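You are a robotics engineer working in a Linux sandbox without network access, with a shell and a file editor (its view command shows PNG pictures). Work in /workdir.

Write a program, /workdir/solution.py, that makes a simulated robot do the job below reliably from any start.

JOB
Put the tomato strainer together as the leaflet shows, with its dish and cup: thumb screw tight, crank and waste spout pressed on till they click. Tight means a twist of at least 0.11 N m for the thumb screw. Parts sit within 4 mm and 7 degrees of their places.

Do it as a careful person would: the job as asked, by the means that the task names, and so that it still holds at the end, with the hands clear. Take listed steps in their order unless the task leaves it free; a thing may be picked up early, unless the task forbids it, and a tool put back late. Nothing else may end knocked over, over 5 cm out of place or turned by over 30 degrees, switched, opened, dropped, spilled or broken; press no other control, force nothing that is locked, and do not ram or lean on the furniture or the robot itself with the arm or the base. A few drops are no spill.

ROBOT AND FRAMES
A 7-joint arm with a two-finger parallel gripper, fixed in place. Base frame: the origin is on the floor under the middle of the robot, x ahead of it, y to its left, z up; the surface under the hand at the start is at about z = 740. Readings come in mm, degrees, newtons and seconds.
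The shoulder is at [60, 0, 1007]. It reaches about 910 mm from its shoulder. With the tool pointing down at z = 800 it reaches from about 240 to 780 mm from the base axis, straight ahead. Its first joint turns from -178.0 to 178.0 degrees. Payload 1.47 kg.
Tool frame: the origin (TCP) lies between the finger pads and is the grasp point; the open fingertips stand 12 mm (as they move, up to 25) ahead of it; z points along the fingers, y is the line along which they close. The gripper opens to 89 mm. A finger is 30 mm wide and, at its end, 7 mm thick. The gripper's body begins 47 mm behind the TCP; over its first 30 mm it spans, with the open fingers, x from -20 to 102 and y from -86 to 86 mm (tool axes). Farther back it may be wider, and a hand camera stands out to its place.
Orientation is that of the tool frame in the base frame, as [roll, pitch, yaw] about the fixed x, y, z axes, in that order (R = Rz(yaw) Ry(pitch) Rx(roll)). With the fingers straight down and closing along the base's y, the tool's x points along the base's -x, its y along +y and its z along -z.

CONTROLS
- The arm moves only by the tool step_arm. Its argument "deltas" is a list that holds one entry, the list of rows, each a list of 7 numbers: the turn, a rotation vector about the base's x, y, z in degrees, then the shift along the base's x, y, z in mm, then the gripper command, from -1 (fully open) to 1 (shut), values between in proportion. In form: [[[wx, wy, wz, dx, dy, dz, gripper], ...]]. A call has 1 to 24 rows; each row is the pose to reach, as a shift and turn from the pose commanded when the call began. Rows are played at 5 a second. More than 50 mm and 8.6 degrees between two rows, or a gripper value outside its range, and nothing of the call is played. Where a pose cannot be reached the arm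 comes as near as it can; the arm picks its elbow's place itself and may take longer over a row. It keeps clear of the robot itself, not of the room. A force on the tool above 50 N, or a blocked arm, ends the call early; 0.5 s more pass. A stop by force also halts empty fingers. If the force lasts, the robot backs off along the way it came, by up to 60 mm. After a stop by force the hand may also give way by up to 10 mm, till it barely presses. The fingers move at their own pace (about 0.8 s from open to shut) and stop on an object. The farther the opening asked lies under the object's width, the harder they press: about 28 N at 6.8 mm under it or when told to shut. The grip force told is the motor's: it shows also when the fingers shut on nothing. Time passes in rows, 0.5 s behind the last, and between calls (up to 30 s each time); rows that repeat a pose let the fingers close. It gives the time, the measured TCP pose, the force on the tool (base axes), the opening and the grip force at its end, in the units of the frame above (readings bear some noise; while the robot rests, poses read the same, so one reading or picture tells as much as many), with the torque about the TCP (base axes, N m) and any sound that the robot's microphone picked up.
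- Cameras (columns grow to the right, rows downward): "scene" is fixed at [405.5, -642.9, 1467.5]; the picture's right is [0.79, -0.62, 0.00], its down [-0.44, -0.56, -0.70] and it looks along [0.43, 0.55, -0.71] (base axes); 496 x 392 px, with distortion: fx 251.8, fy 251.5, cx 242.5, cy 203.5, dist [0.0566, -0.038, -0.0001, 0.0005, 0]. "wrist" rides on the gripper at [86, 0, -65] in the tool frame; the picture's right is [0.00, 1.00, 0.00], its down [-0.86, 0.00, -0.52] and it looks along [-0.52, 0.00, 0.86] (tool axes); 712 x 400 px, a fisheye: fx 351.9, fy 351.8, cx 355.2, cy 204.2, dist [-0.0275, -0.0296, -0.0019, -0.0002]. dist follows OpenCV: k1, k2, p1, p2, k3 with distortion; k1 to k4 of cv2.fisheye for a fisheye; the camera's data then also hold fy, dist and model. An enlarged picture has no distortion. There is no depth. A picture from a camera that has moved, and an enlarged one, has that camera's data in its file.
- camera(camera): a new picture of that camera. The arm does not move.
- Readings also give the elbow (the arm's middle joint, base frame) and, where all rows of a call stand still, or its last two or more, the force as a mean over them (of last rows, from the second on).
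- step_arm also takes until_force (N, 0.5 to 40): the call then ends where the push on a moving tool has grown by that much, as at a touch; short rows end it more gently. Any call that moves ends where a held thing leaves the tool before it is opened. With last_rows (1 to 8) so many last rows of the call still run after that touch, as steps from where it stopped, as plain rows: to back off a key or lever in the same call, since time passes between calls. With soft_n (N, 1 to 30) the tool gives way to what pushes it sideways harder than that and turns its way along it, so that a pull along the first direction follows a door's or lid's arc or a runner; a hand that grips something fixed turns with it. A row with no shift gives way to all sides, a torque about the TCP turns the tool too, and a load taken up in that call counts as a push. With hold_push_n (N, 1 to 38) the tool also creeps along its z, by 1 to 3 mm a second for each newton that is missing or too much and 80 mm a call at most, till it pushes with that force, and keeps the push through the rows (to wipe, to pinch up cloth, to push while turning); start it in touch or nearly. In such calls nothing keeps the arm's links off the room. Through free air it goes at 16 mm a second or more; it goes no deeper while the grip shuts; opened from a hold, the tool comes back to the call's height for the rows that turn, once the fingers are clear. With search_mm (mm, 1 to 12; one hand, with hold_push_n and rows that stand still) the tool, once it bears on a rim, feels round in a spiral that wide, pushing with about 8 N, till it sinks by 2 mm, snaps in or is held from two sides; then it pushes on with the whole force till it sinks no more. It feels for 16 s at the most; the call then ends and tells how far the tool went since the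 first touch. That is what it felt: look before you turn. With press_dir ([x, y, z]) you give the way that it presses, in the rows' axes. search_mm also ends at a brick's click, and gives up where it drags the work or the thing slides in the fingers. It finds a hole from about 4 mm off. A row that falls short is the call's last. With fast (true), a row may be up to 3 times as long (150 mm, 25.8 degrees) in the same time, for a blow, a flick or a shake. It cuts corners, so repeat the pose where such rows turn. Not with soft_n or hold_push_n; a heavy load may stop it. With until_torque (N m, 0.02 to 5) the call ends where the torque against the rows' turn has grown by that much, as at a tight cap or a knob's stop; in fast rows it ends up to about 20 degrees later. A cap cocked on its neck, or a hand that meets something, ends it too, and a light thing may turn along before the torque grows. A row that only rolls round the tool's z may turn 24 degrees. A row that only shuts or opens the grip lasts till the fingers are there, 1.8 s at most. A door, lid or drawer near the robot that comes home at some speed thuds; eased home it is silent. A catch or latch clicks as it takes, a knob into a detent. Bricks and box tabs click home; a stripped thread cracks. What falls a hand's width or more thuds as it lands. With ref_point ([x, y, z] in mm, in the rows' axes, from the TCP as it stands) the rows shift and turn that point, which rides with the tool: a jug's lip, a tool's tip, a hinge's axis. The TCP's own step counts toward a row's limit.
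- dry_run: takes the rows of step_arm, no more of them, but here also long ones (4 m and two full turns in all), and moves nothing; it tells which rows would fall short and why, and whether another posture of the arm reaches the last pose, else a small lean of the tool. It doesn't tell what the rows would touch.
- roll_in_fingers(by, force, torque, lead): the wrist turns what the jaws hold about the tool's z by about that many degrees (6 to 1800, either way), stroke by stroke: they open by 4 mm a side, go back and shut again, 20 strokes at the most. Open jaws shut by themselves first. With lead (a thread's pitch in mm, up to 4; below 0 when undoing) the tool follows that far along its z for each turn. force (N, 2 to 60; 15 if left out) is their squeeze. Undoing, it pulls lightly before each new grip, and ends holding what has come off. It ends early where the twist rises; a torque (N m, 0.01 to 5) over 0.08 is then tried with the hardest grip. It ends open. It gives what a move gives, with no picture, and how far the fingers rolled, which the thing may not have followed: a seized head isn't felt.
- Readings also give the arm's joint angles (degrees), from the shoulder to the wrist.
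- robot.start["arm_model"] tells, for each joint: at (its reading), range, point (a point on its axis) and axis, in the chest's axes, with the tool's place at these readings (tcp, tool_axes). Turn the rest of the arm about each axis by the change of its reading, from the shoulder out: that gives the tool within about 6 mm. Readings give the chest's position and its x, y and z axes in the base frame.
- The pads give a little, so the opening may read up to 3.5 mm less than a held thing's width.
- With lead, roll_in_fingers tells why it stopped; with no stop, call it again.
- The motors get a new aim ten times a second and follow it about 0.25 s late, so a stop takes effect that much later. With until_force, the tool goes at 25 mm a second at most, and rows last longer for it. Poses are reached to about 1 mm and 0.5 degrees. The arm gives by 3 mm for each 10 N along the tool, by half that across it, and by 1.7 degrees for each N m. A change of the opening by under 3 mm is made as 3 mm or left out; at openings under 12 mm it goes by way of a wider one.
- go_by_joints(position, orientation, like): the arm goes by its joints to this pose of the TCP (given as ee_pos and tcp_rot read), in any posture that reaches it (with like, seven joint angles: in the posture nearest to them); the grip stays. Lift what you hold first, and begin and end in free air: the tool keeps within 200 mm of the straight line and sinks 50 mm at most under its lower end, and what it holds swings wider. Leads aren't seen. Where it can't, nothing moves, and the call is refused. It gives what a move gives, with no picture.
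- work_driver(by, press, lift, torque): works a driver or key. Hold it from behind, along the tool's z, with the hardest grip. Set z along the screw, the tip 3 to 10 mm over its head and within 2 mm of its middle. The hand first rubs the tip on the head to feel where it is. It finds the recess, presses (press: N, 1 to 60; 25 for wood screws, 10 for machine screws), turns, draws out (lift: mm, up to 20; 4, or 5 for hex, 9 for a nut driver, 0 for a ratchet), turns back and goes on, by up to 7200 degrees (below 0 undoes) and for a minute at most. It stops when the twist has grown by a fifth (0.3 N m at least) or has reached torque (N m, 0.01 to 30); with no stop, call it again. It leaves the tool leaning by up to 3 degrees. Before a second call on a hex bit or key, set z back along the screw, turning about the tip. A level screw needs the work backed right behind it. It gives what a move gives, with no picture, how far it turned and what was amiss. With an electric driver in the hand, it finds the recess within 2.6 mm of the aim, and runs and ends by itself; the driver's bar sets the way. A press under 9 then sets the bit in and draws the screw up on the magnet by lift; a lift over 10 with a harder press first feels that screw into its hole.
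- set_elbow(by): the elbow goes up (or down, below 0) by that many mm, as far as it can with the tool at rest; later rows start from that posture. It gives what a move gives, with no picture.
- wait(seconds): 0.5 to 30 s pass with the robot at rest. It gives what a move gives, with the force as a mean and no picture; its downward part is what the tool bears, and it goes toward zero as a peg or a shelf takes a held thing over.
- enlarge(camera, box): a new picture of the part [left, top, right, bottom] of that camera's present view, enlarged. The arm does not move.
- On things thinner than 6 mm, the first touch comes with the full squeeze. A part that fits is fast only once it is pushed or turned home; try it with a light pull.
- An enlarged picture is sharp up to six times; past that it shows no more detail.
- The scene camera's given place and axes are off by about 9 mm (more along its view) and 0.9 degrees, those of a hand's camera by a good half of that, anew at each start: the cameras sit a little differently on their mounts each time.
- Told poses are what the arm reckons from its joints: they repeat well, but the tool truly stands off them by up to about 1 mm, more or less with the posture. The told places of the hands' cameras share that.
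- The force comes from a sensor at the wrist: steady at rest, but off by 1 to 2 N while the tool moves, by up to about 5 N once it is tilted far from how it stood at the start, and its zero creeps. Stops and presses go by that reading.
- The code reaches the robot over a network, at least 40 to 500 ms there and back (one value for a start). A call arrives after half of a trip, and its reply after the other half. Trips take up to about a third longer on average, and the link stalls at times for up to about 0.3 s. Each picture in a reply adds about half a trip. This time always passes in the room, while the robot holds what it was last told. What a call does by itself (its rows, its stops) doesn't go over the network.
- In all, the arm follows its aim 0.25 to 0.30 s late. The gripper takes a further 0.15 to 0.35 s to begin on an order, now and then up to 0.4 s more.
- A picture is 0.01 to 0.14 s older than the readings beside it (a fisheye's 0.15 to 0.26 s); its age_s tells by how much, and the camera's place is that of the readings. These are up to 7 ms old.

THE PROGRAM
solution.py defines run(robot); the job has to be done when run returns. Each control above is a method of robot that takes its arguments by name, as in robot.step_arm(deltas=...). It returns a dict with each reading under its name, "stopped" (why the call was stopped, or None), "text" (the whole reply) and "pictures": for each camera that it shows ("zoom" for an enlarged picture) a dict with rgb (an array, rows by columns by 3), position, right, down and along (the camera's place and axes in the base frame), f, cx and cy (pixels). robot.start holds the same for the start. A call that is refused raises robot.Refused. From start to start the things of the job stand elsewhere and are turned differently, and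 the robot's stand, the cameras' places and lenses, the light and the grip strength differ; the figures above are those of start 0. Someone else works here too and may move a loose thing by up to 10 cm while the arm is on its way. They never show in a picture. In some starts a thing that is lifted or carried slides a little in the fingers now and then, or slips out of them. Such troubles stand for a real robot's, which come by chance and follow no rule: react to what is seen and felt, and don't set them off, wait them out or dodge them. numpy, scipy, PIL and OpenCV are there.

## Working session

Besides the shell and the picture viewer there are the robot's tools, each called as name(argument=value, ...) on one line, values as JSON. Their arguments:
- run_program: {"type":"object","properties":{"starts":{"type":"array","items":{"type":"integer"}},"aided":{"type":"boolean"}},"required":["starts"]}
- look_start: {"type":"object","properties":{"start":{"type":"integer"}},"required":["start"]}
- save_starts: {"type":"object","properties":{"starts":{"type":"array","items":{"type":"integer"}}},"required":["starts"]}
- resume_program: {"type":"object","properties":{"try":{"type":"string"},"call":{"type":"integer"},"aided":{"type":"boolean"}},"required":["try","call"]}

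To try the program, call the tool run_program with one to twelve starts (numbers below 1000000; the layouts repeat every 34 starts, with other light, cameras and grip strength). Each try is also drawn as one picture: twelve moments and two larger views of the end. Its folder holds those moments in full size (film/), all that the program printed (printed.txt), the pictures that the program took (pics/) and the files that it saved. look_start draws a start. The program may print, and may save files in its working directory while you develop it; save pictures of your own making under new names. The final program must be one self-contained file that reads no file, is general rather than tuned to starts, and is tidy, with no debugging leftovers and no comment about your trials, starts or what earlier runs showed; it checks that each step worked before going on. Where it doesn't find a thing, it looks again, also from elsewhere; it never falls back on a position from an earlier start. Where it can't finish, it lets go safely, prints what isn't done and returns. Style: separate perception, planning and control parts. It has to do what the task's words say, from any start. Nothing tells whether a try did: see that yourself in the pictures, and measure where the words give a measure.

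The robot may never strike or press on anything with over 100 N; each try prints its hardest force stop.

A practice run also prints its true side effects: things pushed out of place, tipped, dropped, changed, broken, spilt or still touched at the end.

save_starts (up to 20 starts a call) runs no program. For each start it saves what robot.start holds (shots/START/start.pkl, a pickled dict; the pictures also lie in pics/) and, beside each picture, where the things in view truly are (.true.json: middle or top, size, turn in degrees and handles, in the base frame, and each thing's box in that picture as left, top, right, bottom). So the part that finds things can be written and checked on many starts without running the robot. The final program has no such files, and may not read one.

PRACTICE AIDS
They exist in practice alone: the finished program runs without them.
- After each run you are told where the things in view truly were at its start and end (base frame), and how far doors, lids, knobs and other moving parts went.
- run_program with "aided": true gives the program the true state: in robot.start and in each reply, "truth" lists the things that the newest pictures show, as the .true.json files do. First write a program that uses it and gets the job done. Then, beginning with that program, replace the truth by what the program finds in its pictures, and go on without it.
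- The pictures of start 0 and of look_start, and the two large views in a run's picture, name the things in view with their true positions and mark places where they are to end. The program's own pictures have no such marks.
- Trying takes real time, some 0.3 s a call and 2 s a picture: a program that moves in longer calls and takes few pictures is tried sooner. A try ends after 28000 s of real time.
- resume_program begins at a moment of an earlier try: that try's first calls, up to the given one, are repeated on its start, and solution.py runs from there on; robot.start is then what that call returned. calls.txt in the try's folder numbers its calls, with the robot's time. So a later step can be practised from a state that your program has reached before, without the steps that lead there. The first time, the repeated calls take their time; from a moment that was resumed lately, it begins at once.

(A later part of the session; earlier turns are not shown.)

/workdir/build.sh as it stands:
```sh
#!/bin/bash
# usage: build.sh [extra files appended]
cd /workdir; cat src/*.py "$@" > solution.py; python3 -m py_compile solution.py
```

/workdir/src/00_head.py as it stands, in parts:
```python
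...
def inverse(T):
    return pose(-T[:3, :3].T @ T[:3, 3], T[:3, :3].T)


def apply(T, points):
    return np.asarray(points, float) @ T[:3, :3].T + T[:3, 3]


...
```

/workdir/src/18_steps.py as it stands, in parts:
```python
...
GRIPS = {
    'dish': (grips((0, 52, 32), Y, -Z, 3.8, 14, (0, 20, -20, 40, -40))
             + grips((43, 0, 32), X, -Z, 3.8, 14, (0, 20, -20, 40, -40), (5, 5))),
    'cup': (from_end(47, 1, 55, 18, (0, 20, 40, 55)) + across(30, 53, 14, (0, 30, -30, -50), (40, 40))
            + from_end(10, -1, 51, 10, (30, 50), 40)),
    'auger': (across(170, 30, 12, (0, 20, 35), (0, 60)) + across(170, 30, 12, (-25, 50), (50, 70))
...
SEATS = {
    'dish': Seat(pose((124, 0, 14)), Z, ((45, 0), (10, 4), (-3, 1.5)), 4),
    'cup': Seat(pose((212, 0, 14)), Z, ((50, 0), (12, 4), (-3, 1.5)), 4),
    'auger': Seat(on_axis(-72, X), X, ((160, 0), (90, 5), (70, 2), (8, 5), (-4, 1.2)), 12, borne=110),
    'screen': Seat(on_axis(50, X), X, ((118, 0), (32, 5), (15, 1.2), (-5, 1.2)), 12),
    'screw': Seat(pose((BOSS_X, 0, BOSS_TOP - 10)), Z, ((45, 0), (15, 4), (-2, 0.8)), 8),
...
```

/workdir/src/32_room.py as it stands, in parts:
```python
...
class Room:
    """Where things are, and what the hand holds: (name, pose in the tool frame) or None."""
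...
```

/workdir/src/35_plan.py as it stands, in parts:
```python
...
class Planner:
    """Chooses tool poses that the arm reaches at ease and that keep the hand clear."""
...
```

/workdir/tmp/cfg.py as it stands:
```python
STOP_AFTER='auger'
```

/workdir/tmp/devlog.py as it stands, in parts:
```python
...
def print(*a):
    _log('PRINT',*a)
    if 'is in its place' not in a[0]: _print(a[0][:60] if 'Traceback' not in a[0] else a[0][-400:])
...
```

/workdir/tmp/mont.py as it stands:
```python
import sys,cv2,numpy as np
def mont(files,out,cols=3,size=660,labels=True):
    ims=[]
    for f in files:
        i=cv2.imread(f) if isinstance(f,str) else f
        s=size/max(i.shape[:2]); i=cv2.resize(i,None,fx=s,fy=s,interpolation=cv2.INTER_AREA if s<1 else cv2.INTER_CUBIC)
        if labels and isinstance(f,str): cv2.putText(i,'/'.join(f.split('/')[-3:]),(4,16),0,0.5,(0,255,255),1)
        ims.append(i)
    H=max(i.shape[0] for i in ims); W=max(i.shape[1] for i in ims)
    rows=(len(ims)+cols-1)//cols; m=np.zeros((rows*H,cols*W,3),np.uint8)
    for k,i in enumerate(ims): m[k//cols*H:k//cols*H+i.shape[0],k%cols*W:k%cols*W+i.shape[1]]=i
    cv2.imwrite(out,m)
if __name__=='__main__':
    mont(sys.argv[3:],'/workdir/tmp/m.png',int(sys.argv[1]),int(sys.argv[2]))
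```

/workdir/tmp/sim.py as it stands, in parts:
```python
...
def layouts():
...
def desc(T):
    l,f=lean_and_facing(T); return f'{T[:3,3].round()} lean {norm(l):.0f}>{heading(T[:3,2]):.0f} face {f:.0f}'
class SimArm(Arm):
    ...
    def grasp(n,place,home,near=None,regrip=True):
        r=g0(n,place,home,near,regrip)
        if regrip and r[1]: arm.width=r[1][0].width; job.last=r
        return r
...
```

View /workdir/tmp/m.png

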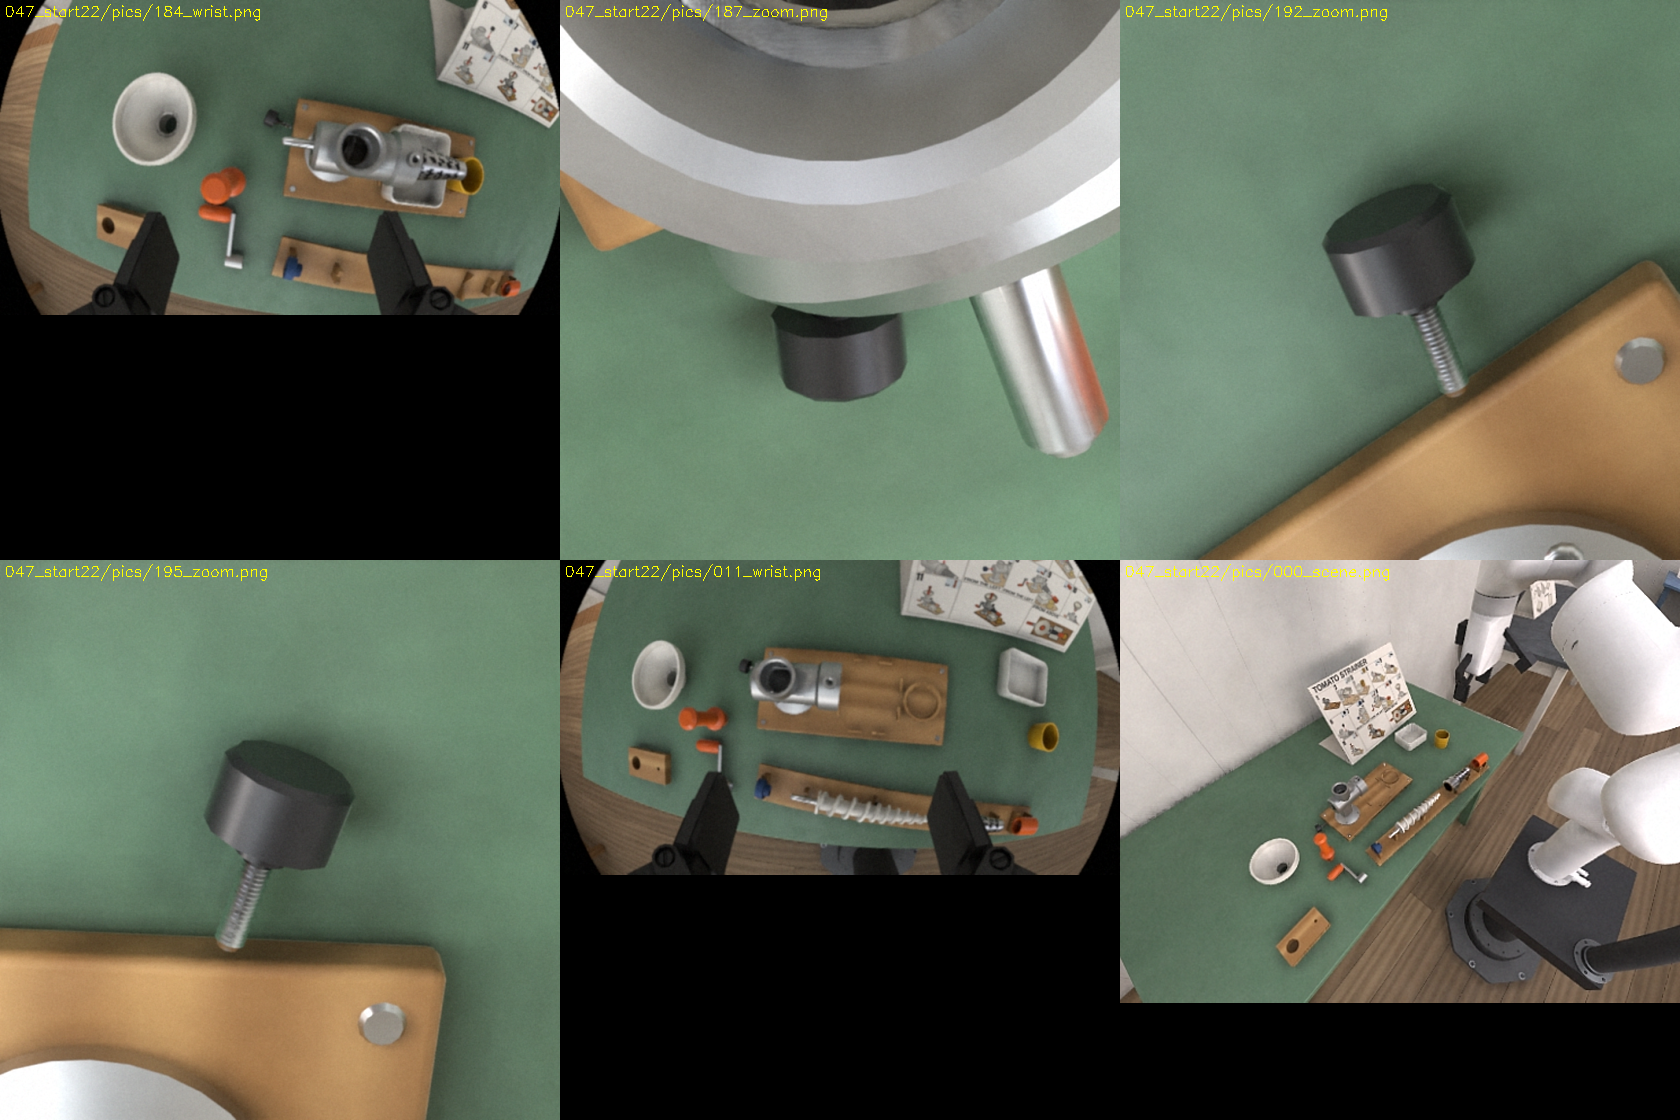

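```bash
cd /workdir; echo "STOP_AFTER='dish'" > tmp/cfg.py; ./build.sh tmp/cfg.py tmp/devlog.py
```

```text
(no output)
```

run_program(starts=[20,21,22,23,24,25,26,27,28,29,30,31], aided=true)

```text
start 20: the program ran to its end; ended at 107 s after 50 calls; force stops 0; side effects: none; picture: runs/048_start20/film.png
truly, at the start (base frame, mm): pulp dish middle [681.0, -332.0, 761.0], turned 58.0 degrees; skins cup middle [674.0, -179.0, 766.0], turned 3.0 degrees; strainer auger middle [498.0, 104.0, 787.0], turned -94.0 degrees; strainer screen middle [484.0, -109.0, 786.0], turned -94.0 degrees; shaft bushing middle [508.0, 261.0, 786.0], turned -94.0 degrees; strainer hopper middle [754.0, 403.0, 784.0], turned 176.0 degrees; strainer plunger middle [585.0, 225.0, 804.0], turned -15.0 degrees; thumb screw middle [451.0, 551.0, 752.0], turned 55.0 degrees; strainer crank middle [520.0, 357.0, 751.0], turned -162.0 degrees; waste spout middle [476.0, -234.0, 786.0], turned -120.0 degrees; drying rest middle [491.0, 8.0, 763.0], turned -94.0 degrees
truly, at the end (base frame, mm): pulp dish middle [670.0, 96.0, 775.0], turned 90.0 degrees; skins cup middle [674.0, -179.0, 766.0], turned 3.0 degrees; strainer auger middle [498.0, 104.0, 787.0], turned -94.0 degrees; strainer screen middle [484.0, -109.0, 786.0], turned -94.0 degrees; shaft bushing middle [508.0, 261.0, 786.0], turned -94.0 degrees; strainer hopper middle [754.0, 403.0, 784.0], turned 176.0 degrees; strainer plunger middle [585.0, 225.0, 804.0], turned -15.0 degrees; thumb screw middle [451.0, 551.0, 752.0], turned 55.0 degrees; strainer crank middle [520.0, 357.0, 751.0], turned -162.0 degrees; waste spout middle [476.0, -234.0, 786.0], turned -120.0 degrees; drying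 rest middle [491.0, 8.0, 763.0], turned -94.0 degrees; tomato strainer leaflet middle [956.0, -104.0, 873.0], turned -91.0 degrees

start 21: the program ran to its end; ended at 93 s after 51 calls; force stops 0; side effects: none; picture: runs/048_start21/film.png
truly, at the start (base frame, mm): pulp dish middle [606.0, -243.0, 761.0], turned 155.0 degrees; skins cup middle [625.0, -107.0, 766.0], turned -52.0 degrees; strainer auger middle [394.0, 45.0, 787.0], turned -90.0 degrees; strainer screen middle [396.0, -168.0, 786.0], turned -90.0 degrees; shaft bushing middle [394.0, 203.0, 786.0], turned -90.0 degrees; strainer hopper middle [764.0, 354.0, 784.0], turned -5.0 degrees; strainer plunger middle [488.0, 417.0, 804.0], turned 110.0 degrees; thumb screw middle [463.0, 613.0, 752.0], turned 75.0 degrees; strainer crank middle [394.0, 317.0, 751.0], turned -173.0 degrees; waste spout middle [396.0, -293.0, 786.0], turned -116.0 degrees; peg block middle [400.0, 522.0, 752.0], turned -90.0 degrees
truly, at the end (base frame, mm): pulp dish middle [571.0, 95.0, 775.0], turned 90.0 degrees; skins cup middle [625.0, -107.0, 766.0], turned -52.0 degrees; strainer auger middle [394.0, 45.0, 787.0], turned -90.0 degrees; strainer screen middle [396.0, -168.0, 786.0], turned -90.0 degrees; shaft bushing middle [394.0, 203.0, 786.0], turned -90.0 degrees; strainer hopper middle [764.0, 354.0, 784.0], turned -5.0 degrees; strainer plunger middle [488.0, 417.0, 804.0], turned 110.0 degrees; thumb screw middle [463.0, 613.0, 752.0], turned 75.0 degrees; strainer crank middle [394.0, 317.0, 751.0], turned -173.0 degrees; waste spout middle [396.0, -293.0, 786.0], turned -116.0 degrees; tomato strainer leaflet middle [824.0, -97.0, 873.0], turned -98.0 degrees; drying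 rest middle [395.0, -51.0, 763.0], turned -90.0 degrees

start 22: the program ran to its end; ended at 86 s after 49 calls; force stops 0; side effects: none; picture: runs/048_start22/film.png
truly, at the start (base frame, mm): pulp dish middle [691.0, -155.0, 761.0], turned -7.0 degrees; skins cup middle [583.0, -217.0, 766.0], turned -43.0 degrees; strainer auger middle [440.0, 144.0, 787.0], turned -96.0 degrees; strainer screen middle [417.0, -68.0, 786.0], turned -96.0 degrees; shaft bushing middle [457.0, 301.0, 786.0], turned -96.0 degrees; strainer hopper middle [625.0, 509.0, 784.0], turned 170.0 degrees; strainer plunger middle [560.0, 401.0, 804.0], turned -76.0 degrees; thumb screw middle [652.0, 351.0, 752.0], turned -106.0 degrees; strainer crank middle [475.0, 408.0, 751.0], turned -180.0 degrees; waste spout middle [403.0, -193.0, 786.0], turned -123.0 degrees; drying rest middle [429.0, 48.0, 763.0], turned -96.0 degrees
truly, at the end (base frame, mm): pulp dish middle [620.0, 146.0, 775.0], turned -90.0 degrees; skins cup middle [583.0, -217.0, 766.0], turned -43.0 degrees; strainer auger middle [440.0, 144.0, 787.0], turned -96.0 degrees; strainer screen middle [417.0, -68.0, 786.0], turned -96.0 degrees; shaft bushing middle [457.0, 301.0, 786.0], turned -96.0 degrees; strainer hopper middle [625.0, 509.0, 784.0], turned 170.0 degrees; strainer plunger middle [560.0, 401.0, 804.0], turned -76.0 degrees; thumb screw middle [652.0, 351.0, 752.0], turned -106.0 degrees; strainer crank middle [475.0, 408.0, 751.0], turned -180.0 degrees; waste spout middle [403.0, -193.0, 786.0], turned -123.0 degrees; drying rest middle [429.0, 48.0, 763.0], turned -96.0 degrees; tomato strainer leaflet middle [876.0, -107.0, 873.0], turned -88.0 degrees

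start 23: the program ran to its end; ended at 89 s after 55 calls; force stops 0; side effects: none; picture: runs/048_start23/film.png
truly, at the start (base frame, mm): pulp dish middle [619.0, -193.0, 761.0], turned 69.0 degrees; skins cup middle [556.0, -66.0, 766.0], turned 52.0 degrees; strainer auger middle [368.0, 146.0, 787.0], turned -86.0 degrees; strainer screen middle [385.0, -67.0, 786.0], turned -85.0 degrees; shaft bushing middle [356.0, 304.0, 786.0], turned -86.0 degrees; strainer hopper middle [584.0, 490.0, 784.0], turned 160.0 degrees; strainer plunger middle [476.0, 364.0, 804.0], turned -178.0 degrees; thumb screw middle [727.0, 283.0, 752.0], turned 147.0 degrees; strainer crank middle [377.0, 408.0, 751.0], turned 153.0 degrees; waste spout middle [395.0, -191.0, 786.0], turned -112.0 degrees; drying rest middle [376.0, 50.0, 763.0], turned -86.0 degrees
truly, at the end (base frame, mm): pulp dish middle [570.0, 146.0, 775.0], turned 90.0 degrees; skins cup middle [556.0, -66.0, 766.0], turned 52.0 degrees; strainer auger middle [368.0, 146.0, 787.0], turned -86.0 degrees; strainer screen middle [385.0, -67.0, 786.0], turned -85.0 degrees; shaft bushing middle [356.0, 304.0, 786.0], turned -86.0 degrees; strainer hopper middle [584.0, 490.0, 784.0], turned 160.0 degrees; strainer plunger middle [476.0, 364.0, 804.0], turned -178.0 degrees; thumb screw middle [727.0, 283.0, 752.0], turned 147.0 degrees; strainer crank middle [377.0, 408.0, 751.0], turned 153.0 degrees; waste spout middle [395.0, -191.0, 786.0], turned -112.0 degrees; drying rest middle [376.0, 50.0, 763.0], turned -86.0 degrees; tomato strainer leaflet middle [846.0, -24.0, 873.0], turned -80.0 degrees

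start 24: the program ran to its end; ended at 86 s after 50 calls; force stops 0; side effects: none; picture: runs/048_start24/film.png
truly, at the start (base frame, mm): pulp dish middle [637.0, -203.0, 761.0], turned 129.0 degrees; skins cup middle [679.0, -337.0, 766.0], turned -90.0 degrees; strainer auger middle [456.0, 77.0, 787.0], turned -87.0 degrees; strainer screen middle [467.0, -136.0, 786.0], turned -87.0 degrees; shaft bushing middle [447.0, 235.0, 786.0], turned -87.0 degrees; strainer hopper middle [758.0, 411.0, 784.0], turned -119.0 degrees; strainer plunger middle [585.0, 553.0, 804.0], turned 106.0 degrees; thumb screw middle [374.0, 207.0, 752.0], turned 48.0 degrees; strainer crank middle [441.0, 332.0, 751.0], turned 173.0 degrees; waste spout middle [473.0, -261.0, 786.0], turned -113.0 degrees; drying rest middle [461.0, -19.0, 763.0], turned -87.0 degrees
truly, at the end (base frame, mm): pulp dish middle [620.0, 45.0, 775.0], turned 90.0 degrees; skins cup middle [679.0, -337.0, 766.0], turned -90.0 degrees; strainer auger middle [456.0, 77.0, 787.0], turned -87.0 degrees; strainer screen middle [467.0, -136.0, 786.0], turned -87.0 degrees; shaft bushing middle [447.0, 235.0, 786.0], turned -87.0 degrees; strainer hopper middle [758.0, 411.0, 784.0], turned -119.0 degrees; strainer plunger middle [585.0, 553.0, 804.0], turned 106.0 degrees; thumb screw middle [374.0, 207.0, 752.0], turned 48.0 degrees; strainer crank middle [441.0, 332.0, 751.0], turned 173.0 degrees; waste spout middle [473.0, -261.0, 786.0], turned -113.0 degrees; drying rest middle [461.0, -19.0, 763.0], turned -87.0 degrees; tomato strainer leaflet middle [889.0, -268.0, 873.0], turned -102.0 degrees

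start 25: the program ran to its end; ended at 87 s after 51 calls; force stops 0; side effects: none; picture: runs/048_start25/film.png
truly, at the start (base frame, mm): pulp dish middle [634.0, -264.0, 761.0], turned 72.0 degrees; skins cup middle [615.0, -144.0, 766.0], turned -133.0 degrees; strainer auger middle [431.0, 108.0, 787.0], turned -95.0 degrees; strainer screen middle [413.0, -105.0, 786.0], turned -95.0 degrees; shaft bushing middle [445.0, 265.0, 786.0], turned -95.0 degrees; strainer hopper middle [794.0, 413.0, 784.0], turned -21.0 degrees; strainer plunger middle [540.0, 563.0, 804.0], turned -13.0 degrees; thumb screw middle [471.0, 430.0, 752.0], turned 4.0 degrees; strainer crank middle [573.0, 411.0, 751.0], turned -163.0 degrees; waste spout middle [402.0, -229.0, 786.0], turned -121.0 degrees; drying rest middle [423.0, 12.0, 763.0], turned -95.0 degrees
truly, at the end (base frame, mm): pulp dish middle [620.0, 146.0, 775.0], turned 90.0 degrees; skins cup middle [615.0, -144.0, 766.0], turned -133.0 degrees; strainer auger middle [431.0, 108.0, 787.0], turned -95.0 degrees; strainer screen middle [413.0, -105.0, 786.0], turned -95.0 degrees; shaft bushing middle [445.0, 265.0, 786.0], turned -95.0 degrees; strainer hopper middle [794.0, 413.0, 784.0], turned -21.0 degrees; strainer plunger middle [540.0, 563.0, 804.0], turned -13.0 degrees; thumb screw middle [471.0, 430.0, 752.0], turned 4.0 degrees; strainer crank middle [573.0, 411.0, 751.0], turned -163.0 degrees; waste spout middle [402.0, -229.0, 786.0], turned -121.0 degrees; drying rest middle [423.0, 12.0, 763.0], turned -95.0 degrees; tomato strainer leaflet middle [929.0, -143.0, 873.0], turned -86.0 degrees

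start 26: the program ran to its end; ended at 106 s after 53 calls; force stops 0; side effects: none; picture: runs/048_start26/film.png
truly, at the start (base frame, mm): pulp dish middle [589.0, -378.0, 761.0], turned 51.0 degrees; skins cup middle [655.0, -220.0, 766.0], turned 69.0 degrees; strainer auger middle [432.0, 87.0, 787.0], turned -95.0 degrees; strainer screen middle [414.0, -126.0, 786.0], turned -95.0 degrees; shaft bushing middle [445.0, 244.0, 786.0], turned -95.0 degrees; strainer hopper middle [576.0, 301.0, 784.0], turned 12.0 degrees; strainer plunger middle [634.0, 506.0, 804.0], turned 124.0 degrees; thumb screw middle [583.0, 442.0, 752.0], turned 26.0 degrees; strainer crank middle [370.0, 339.0, 751.0], turned 175.0 degrees; waste spout middle [403.0, -251.0, 786.0], turned -121.0 degrees; drying rest middle [424.0, -9.0, 763.0], turned -95.0 degrees
truly, at the end (base frame, mm): pulp dish middle [569.0, 46.0, 775.0], turned 90.0 degrees; skins cup middle [655.0, -220.0, 766.0], turned 69.0 degrees; strainer auger middle [432.0, 87.0, 787.0], turned -95.0 degrees; strainer screen middle [414.0, -126.0, 786.0], turned -95.0 degrees; shaft bushing middle [445.0, 244.0, 786.0], turned -95.0 degrees; strainer hopper middle [576.0, 301.0, 784.0], turned 12.0 degrees; strainer plunger middle [634.0, 506.0, 804.0], turned 124.0 degrees; thumb screw middle [583.0, 442.0, 752.0], turned 26.0 degrees; strainer crank middle [370.0, 339.0, 751.0], turned 175.0 degrees; waste spout middle [403.0, -251.0, 786.0], turned -121.0 degrees; drying rest middle [424.0, -9.0, 763.0], turned -95.0 degrees; tomato strainer leaflet middle [860.0, -117.0, 873.0], turned -105.0 degrees

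start 27: the program ran to its end; ended at 94 s after 50 calls; force stops 0; side effects: none; picture: runs/048_start27/film.png
truly, at the start (base frame, mm): pulp dish middle [750.0, -160.0, 761.0], turned 153.0 degrees; skins cup middle [829.0, 170.0, 766.0], turned -162.0 degrees; strainer auger middle [536.0, 38.0, 787.0], turned -88.0 degrees; strainer screen middle [544.0, -175.0, 786.0], turned -88.0 degrees; shaft bushing middle [531.0, 196.0, 786.0], turned -88.0 degrees; strainer hopper middle [777.0, 322.0, 784.0], turned 158.0 degrees; strainer plunger middle [612.0, 340.0, 804.0], turned 99.0 degrees; thumb screw middle [597.0, 504.0, 752.0], turned -63.0 degrees; strainer crank middle [524.0, 373.0, 751.0], turned -172.0 degrees; waste spout middle [548.0, -300.0, 786.0], turned -114.0 degrees; peg block middle [500.0, 522.0, 752.0], turned -90.0 degrees
truly, at the end (base frame, mm): pulp dish middle [671.0, 96.0, 775.0], turned -90.0 degrees; skins cup middle [829.0, 170.0, 766.0], turned -162.0 degrees; strainer auger middle [536.0, 38.0, 787.0], turned -88.0 degrees; strainer screen middle [544.0, -175.0, 786.0], turned -88.0 degrees; shaft bushing middle [531.0, 196.0, 786.0], turned -88.0 degrees; strainer hopper middle [777.0, 322.0, 784.0], turned 158.0 degrees; strainer plunger middle [612.0, 340.0, 804.0], turned 99.0 degrees; strainer crank middle [524.0, 373.0, 751.0], turned -172.0 degrees; waste spout middle [548.0, -300.0, 786.0], turned -114.0 degrees; drying rest middle [540.0, -58.0, 763.0], turned -88.0 degrees; tomato strainer leaflet middle [978.0, -177.0, 873.0], turned -83.0 degrees

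start 28: the program ran to its end; ended at 84 s after 49 calls; force stops 0; side effects: none; picture: runs/048_start28/film.png
truly, at the start (base frame, mm): pulp dish middle [540.0, -179.0, 761.0], turned 55.0 degrees; skins cup middle [530.0, -390.0, 766.0], turned 86.0 degrees; strainer auger middle [399.0, 140.0, 787.0], turned -88.0 degrees; strainer screen middle [409.0, -74.0, 786.0], turned -87.0 degrees; shaft bushing middle [392.0, 297.0, 786.0], turned -88.0 degrees; strainer hopper middle [588.0, 428.0, 784.0], turned -149.0 degrees; strainer plunger middle [650.0, 560.0, 804.0], turned -93.0 degrees; thumb screw middle [408.0, 636.0, 752.0], turned -167.0 degrees; strainer crank middle [372.0, 395.0, 751.0], turned 171.0 degrees; waste spout middle [414.0, -199.0, 786.0], turned -114.0 degrees; drying rest middle [404.0, 44.0, 763.0], turned -87.0 degrees
truly, at the end (base frame, mm): pulp dish middle [570.0, 96.0, 775.0], turned 90.0 degrees; skins cup middle [530.0, -390.0, 766.0], turned 86.0 degrees; strainer auger middle [399.0, 140.0, 787.0], turned -88.0 degrees; strainer screen middle [409.0, -74.0, 786.0], turned -87.0 degrees; shaft bushing middle [392.0, 297.0, 786.0], turned -88.0 degrees; strainer hopper middle [588.0, 428.0, 784.0], turned -149.0 degrees; strainer plunger middle [650.0, 560.0, 804.0], turned -93.0 degrees; thumb screw middle [408.0, 636.0, 752.0], turned -167.0 degrees; strainer crank middle [372.0, 395.0, 751.0], turned 171.0 degrees; waste spout middle [414.0, -199.0, 786.0], turned -114.0 degrees; drying rest middle [404.0, 44.0, 763.0], turned -87.0 degrees; tomato strainer leaflet middle [774.0, -261.0, 873.0], turned -79.0 degrees

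start 29: the program ran to its end; ended at 96 s after 49 calls; force stops 0; side effects: none; picture: runs/048_start29/film.png
truly, at the start (base frame, mm): pulp dish middle [554.0, -193.0, 761.0], turned -164.0 degrees; skins cup middle [682.0, -180.0, 766.0], turned 4.0 degrees; strainer auger middle [399.0, -23.0, 787.0], turned -83.0 degrees; strainer screen middle [425.0, -235.0, 786.0], turned -83.0 degrees; shaft bushing middle [380.0, 134.0, 786.0], turned -83.0 degrees; strainer hopper middle [581.0, 291.0, 784.0], turned -42.0 degrees; strainer plunger middle [341.0, 491.0, 804.0], turned 158.0 degrees; thumb screw middle [420.0, 235.0, 752.0], turned -10.0 degrees; strainer crank middle [429.0, 349.0, 751.0], turned -167.0 degrees; waste spout middle [441.0, -359.0, 786.0], turned -109.0 degrees; drying rest middle [411.0, -118.0, 763.0], turned -83.0 degrees
truly, at the end (base frame, mm): pulp dish middle [570.0, 45.0, 775.0], turned 90.0 degrees; skins cup middle [682.0, -180.0, 766.0], turned 4.0 degrees; strainer auger middle [399.0, -23.0, 787.0], turned -83.0 degrees; strainer screen middle [425.0, -235.0, 786.0], turned -83.0 degrees; shaft bushing middle [380.0, 134.0, 786.0], turned -83.0 degrees; strainer hopper middle [581.0, 291.0, 784.0], turned -42.0 degrees; strainer plunger middle [341.0, 491.0, 804.0], turned 158.0 degrees; thumb screw middle [420.0, 235.0, 752.0], turned -10.0 degrees; strainer crank middle [429.0, 349.0, 751.0], turned -167.0 degrees; waste spout middle [441.0, -359.0, 786.0], turned -109.0 degrees; drying rest middle [411.0, -118.0, 763.0], turned -83.0 degrees; tomato strainer leaflet middle [852.0, -194.0, 873.0], turned -84.0 degrees

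start 30: the program ran to its end; ended at 82 s after 54 calls; force stops 0; side effects: none; picture: runs/048_start30/film.png
truly, at the start (base frame, mm): pulp dish middle [351.0, -468.0, 761.0], turned 128.0 degrees; skins cup middle [583.0, -359.0, 766.0], turned 65.0 degrees; strainer auger middle [396.0, -120.0, 787.0], turned -131.0 degrees; strainer screen middle [255.0, -281.0, 786.0], turned -131.0 degrees; shaft bushing middle [500.0, -1.0, 786.0], turned -131.0 degrees; strainer hopper middle [792.0, -67.0, 784.0], turned 153.0 degrees; strainer plunger middle [884.0, 23.0, 804.0], turned 108.0 degrees; thumb screw middle [830.0, 86.0, 752.0], turned -30.0 degrees; strainer crank middle [584.0, 48.0, 751.0], turned 121.0 degrees; waste spout middle [173.0, -375.0, 786.0], turned -158.0 degrees; peg block middle [723.0, 157.0, 752.0], turned -135.0 degrees
truly, at the end (base frame, mm): pulp dish middle [542.0, -264.0, 775.0], turned 45.0 degrees; skins cup middle [583.0, -359.0, 766.0], turned 65.0 degrees; strainer auger middle [396.0, -120.0, 787.0], turned -131.0 degrees; strainer screen middle [255.0, -281.0, 786.0], turned -131.0 degrees; shaft bushing middle [500.0, -1.0, 786.0], turned -131.0 degrees; strainer hopper middle [792.0, -67.0, 784.0], turned 153.0 degrees; strainer plunger middle [884.0, 23.0, 804.0], turned 108.0 degrees; thumb screw middle [830.0, 86.0, 752.0], turned -30.0 degrees; strainer crank middle [584.0, 48.0, 751.0], turned 121.0 degrees; waste spout middle [173.0, -375.0, 786.0], turned -158.0 degrees; drying rest middle [332.0, -193.0, 763.0], turned -131.0 degrees; tomato strainer leaflet middle [664.0, -592.0, 873.0], turned -133.0 degrees

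start 31: the program ran to its end; ended at 99 s after 50 calls; force stops 0; side effects: none; picture: runs/048_start31/film.png
truly, at the start (base frame, mm): pulp dish middle [651.0, -304.0, 761.0], turned -80.0 degrees; skins cup middle [530.0, -208.0, 766.0], turned -91.0 degrees; strainer auger middle [428.0, -39.0, 787.0], turned -86.0 degrees; strainer screen middle [443.0, -252.0, 786.0], turned -86.0 degrees; shaft bushing middle [416.0, 118.0, 786.0], turned -86.0 degrees; strainer hopper middle [648.0, 317.0, 784.0], turned -136.0 degrees; strainer plunger middle [511.0, 581.0, 804.0], turned -9.0 degrees; thumb screw middle [592.0, 460.0, 752.0], turned -87.0 degrees; strainer crank middle [485.0, 294.0, 751.0], turned -164.0 degrees; waste spout middle [452.0, -377.0, 786.0], turned -112.0 degrees; drying rest middle [435.0, -135.0, 763.0], turned -86.0 degrees
truly, at the end (base frame, mm): pulp dish middle [620.0, -4.0, 775.0], turned -90.0 degrees; skins cup middle [530.0, -208.0, 766.0], turned -91.0 degrees; strainer auger middle [428.0, -39.0, 787.0], turned -86.0 degrees; strainer screen middle [443.0, -252.0, 786.0], turned -86.0 degrees; shaft bushing middle [416.0, 118.0, 786.0], turned -86.0 degrees; strainer hopper middle [648.0, 317.0, 784.0], turned -136.0 degrees; strainer plunger middle [511.0, 581.0, 804.0], turned -9.0 degrees; thumb screw middle [592.0, 460.0, 752.0], turned -87.0 degrees; strainer crank middle [485.0, 294.0, 751.0], turned -164.0 degrees; waste spout middle [452.0, -377.0, 786.0], turned -112.0 degrees; drying rest middle [435.0, -135.0, 763.0], turned -86.0 degrees; tomato strainer leaflet middle [936.0, -248.0, 873.0], turned -77.0 degrees
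```

```bash
cd /workdir/tmp; cat dev.py | head -40; cat > s22.py <<'E'
from sim import *
L=layouts()
for s in (22,20,27):
    room=Room(); room.places={k:v.copy() for k,v in L[s][0].items()}; room.table=L[s][1]
    st=room.places['stand']
    pl=Planner(room)
    home=st@SEATS['screw'].home
    T=room.places['screw']
    print(s,'screw in stand',apply(inverse(st),apply(T,[[0,0,0],[0,0,31]])).round())
    def show(tag):
        pl.seat_costs.clear(); c,r=pl.grasp('screw',T,home); print('  ',tag,round(c) if r else None, r and (GRIPS['screw'].index(r[0]),desc(r[1])))
    show('as laid out')
    for n in ('dish','cup','auger','screen'): room.places[n]=st@SEATS[n].home
    show('with auger')
    import itertools
    for k in (1,2,3):
      for rem in itertools.combinations(('plunger','hopper','crank'),k):
        keep=dict(room.places)
        for n in rem: room.places.pop(n)
        show('without '+','.join(rem)); room.places=keep
E
OMP_NUM_THREADS=1 python3 s22.py
```

```text
import glob,pickle,sys,time,os,json
sys.path.insert(0,'/workdir/tmp')
from mont import mont
for f in sorted(glob.glob('/workdir/src/*.py')): exec(compile(open(f).read(),f,'exec'))
np.set_printoptions(precision=2,suppress=True,linewidth=200)
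def loadv(f,mount=np.eye(4)): return View(pickle.load(open('/workdir/runs/'+f+'.pkl','rb'))[0],mount)
def overlay(v,items,crop=True,size=640):
    im=v.rgb[:,:,::-1].copy(); allp=[]
    for sh,T in items:
        p,_=sh.edges(T,v.eye,4/v.scale_at(apply(T,sh.centre))); 
        for c,pl in v.covers:
            if c is not sh: p=p[~c.hides(pl,p,v.eye)]
        u=v.project(p); allp.append(u[v.holds(u)])
    u=np.vstack(allp)
    if not len(u): return im
    lo=np.maximum(u.min(0)-25,0).astype(int); hi=np.minimum(u.max(0)+25,v.size).astype(int)
    if not crop: lo=np.zeros(2,int); hi=v.size
    s=size/max(hi-lo); im=cv2.resize(im[lo[1]:hi[1],lo[0]:hi[0]],None,fx=s,fy=s,interpolation=cv2.INTER_CUBIC)
    for q in (u-lo+0.5)*s-0.5: cv2.circle(im,(int(q[0]*16),int(q[1]*16)),10,(255,0,255),-1,cv2.LINE_AA,4)
    return im
def six(T): return np.r_[T[:3,3],rotvec(T[:3,:3])]

def unslim(d):
    v=View.__new__(View); v.__dict__.update(d); v.rgb=cv2.imdecode(d['png'],1)
    lab=cv2.cvtColor(v.rgb.astype(np.float32)/255,cv2.COLOR_RGB2Lab); v.lab=cv2.GaussianBlur(lab*np.float32((1,1.6,1.6)),(0,0),0.7)
    v.covers=[(hand_shape(d['gap']),v.tool)]+[(SHAPES[n],T) for n,T in d['covers']]; return v
def dump(f):
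    g,vs,r=pickle.load(open(f,'rb')); return g,[unslim(v) for v in vs],r
22 screw in stand [[-63.  26.  13.]
 [-92.  35.  13.]]
   as laid out None None
   with auger None None
   without plunger None None
   without hopper None None
   without crank None None
   without plunger,hopper None None
   without plunger,crank None None
   without hopper,crank None None
   without plunger,hopper,crank None None
20 screw in stand [[-350. -208.   11.]
 [-323. -223.   11.]]
   as laid out None None
   with auger None None
   without plunger None None
   without hopper None None
   without crank None None
   without plunger,hopper None None
   without plunger,crank None None
   without hopper,crank None None
   without plunger,hopper,crank None None
27 screw in stand [[-268.  -65.   12.]
 [-296.  -78.   12.]]
   as laid out 156 (41, '[594. 504. 766.] lean 15>24 face 24')
   with auger 156 (41, '[594. 504. 766.] lean 15>24 face 24')
   without plunger 156 (41, '[594. 504. 766.] lean 15>24 face 24')
   without hopper 156 (41, '[594. 504. 766.] lean 15>24 face 24')
   without crank 156 (41, '[594. 504. 766.] lean 15>24 face 24')
   without plunger,hopper 156 (41, '[594. 504. 766.] lean 15>24 face 24')
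   without plunger,crank 156 (41, '[594. 504. 766.] lean 15>24 face 24')
   without hopper,crank 156 (41, '[594. 504. 766.] lean 15>24 face 24')
   without plunger,hopper,crank 156 (41, '[594. 504. 766.] lean 15>24 face 24')
```

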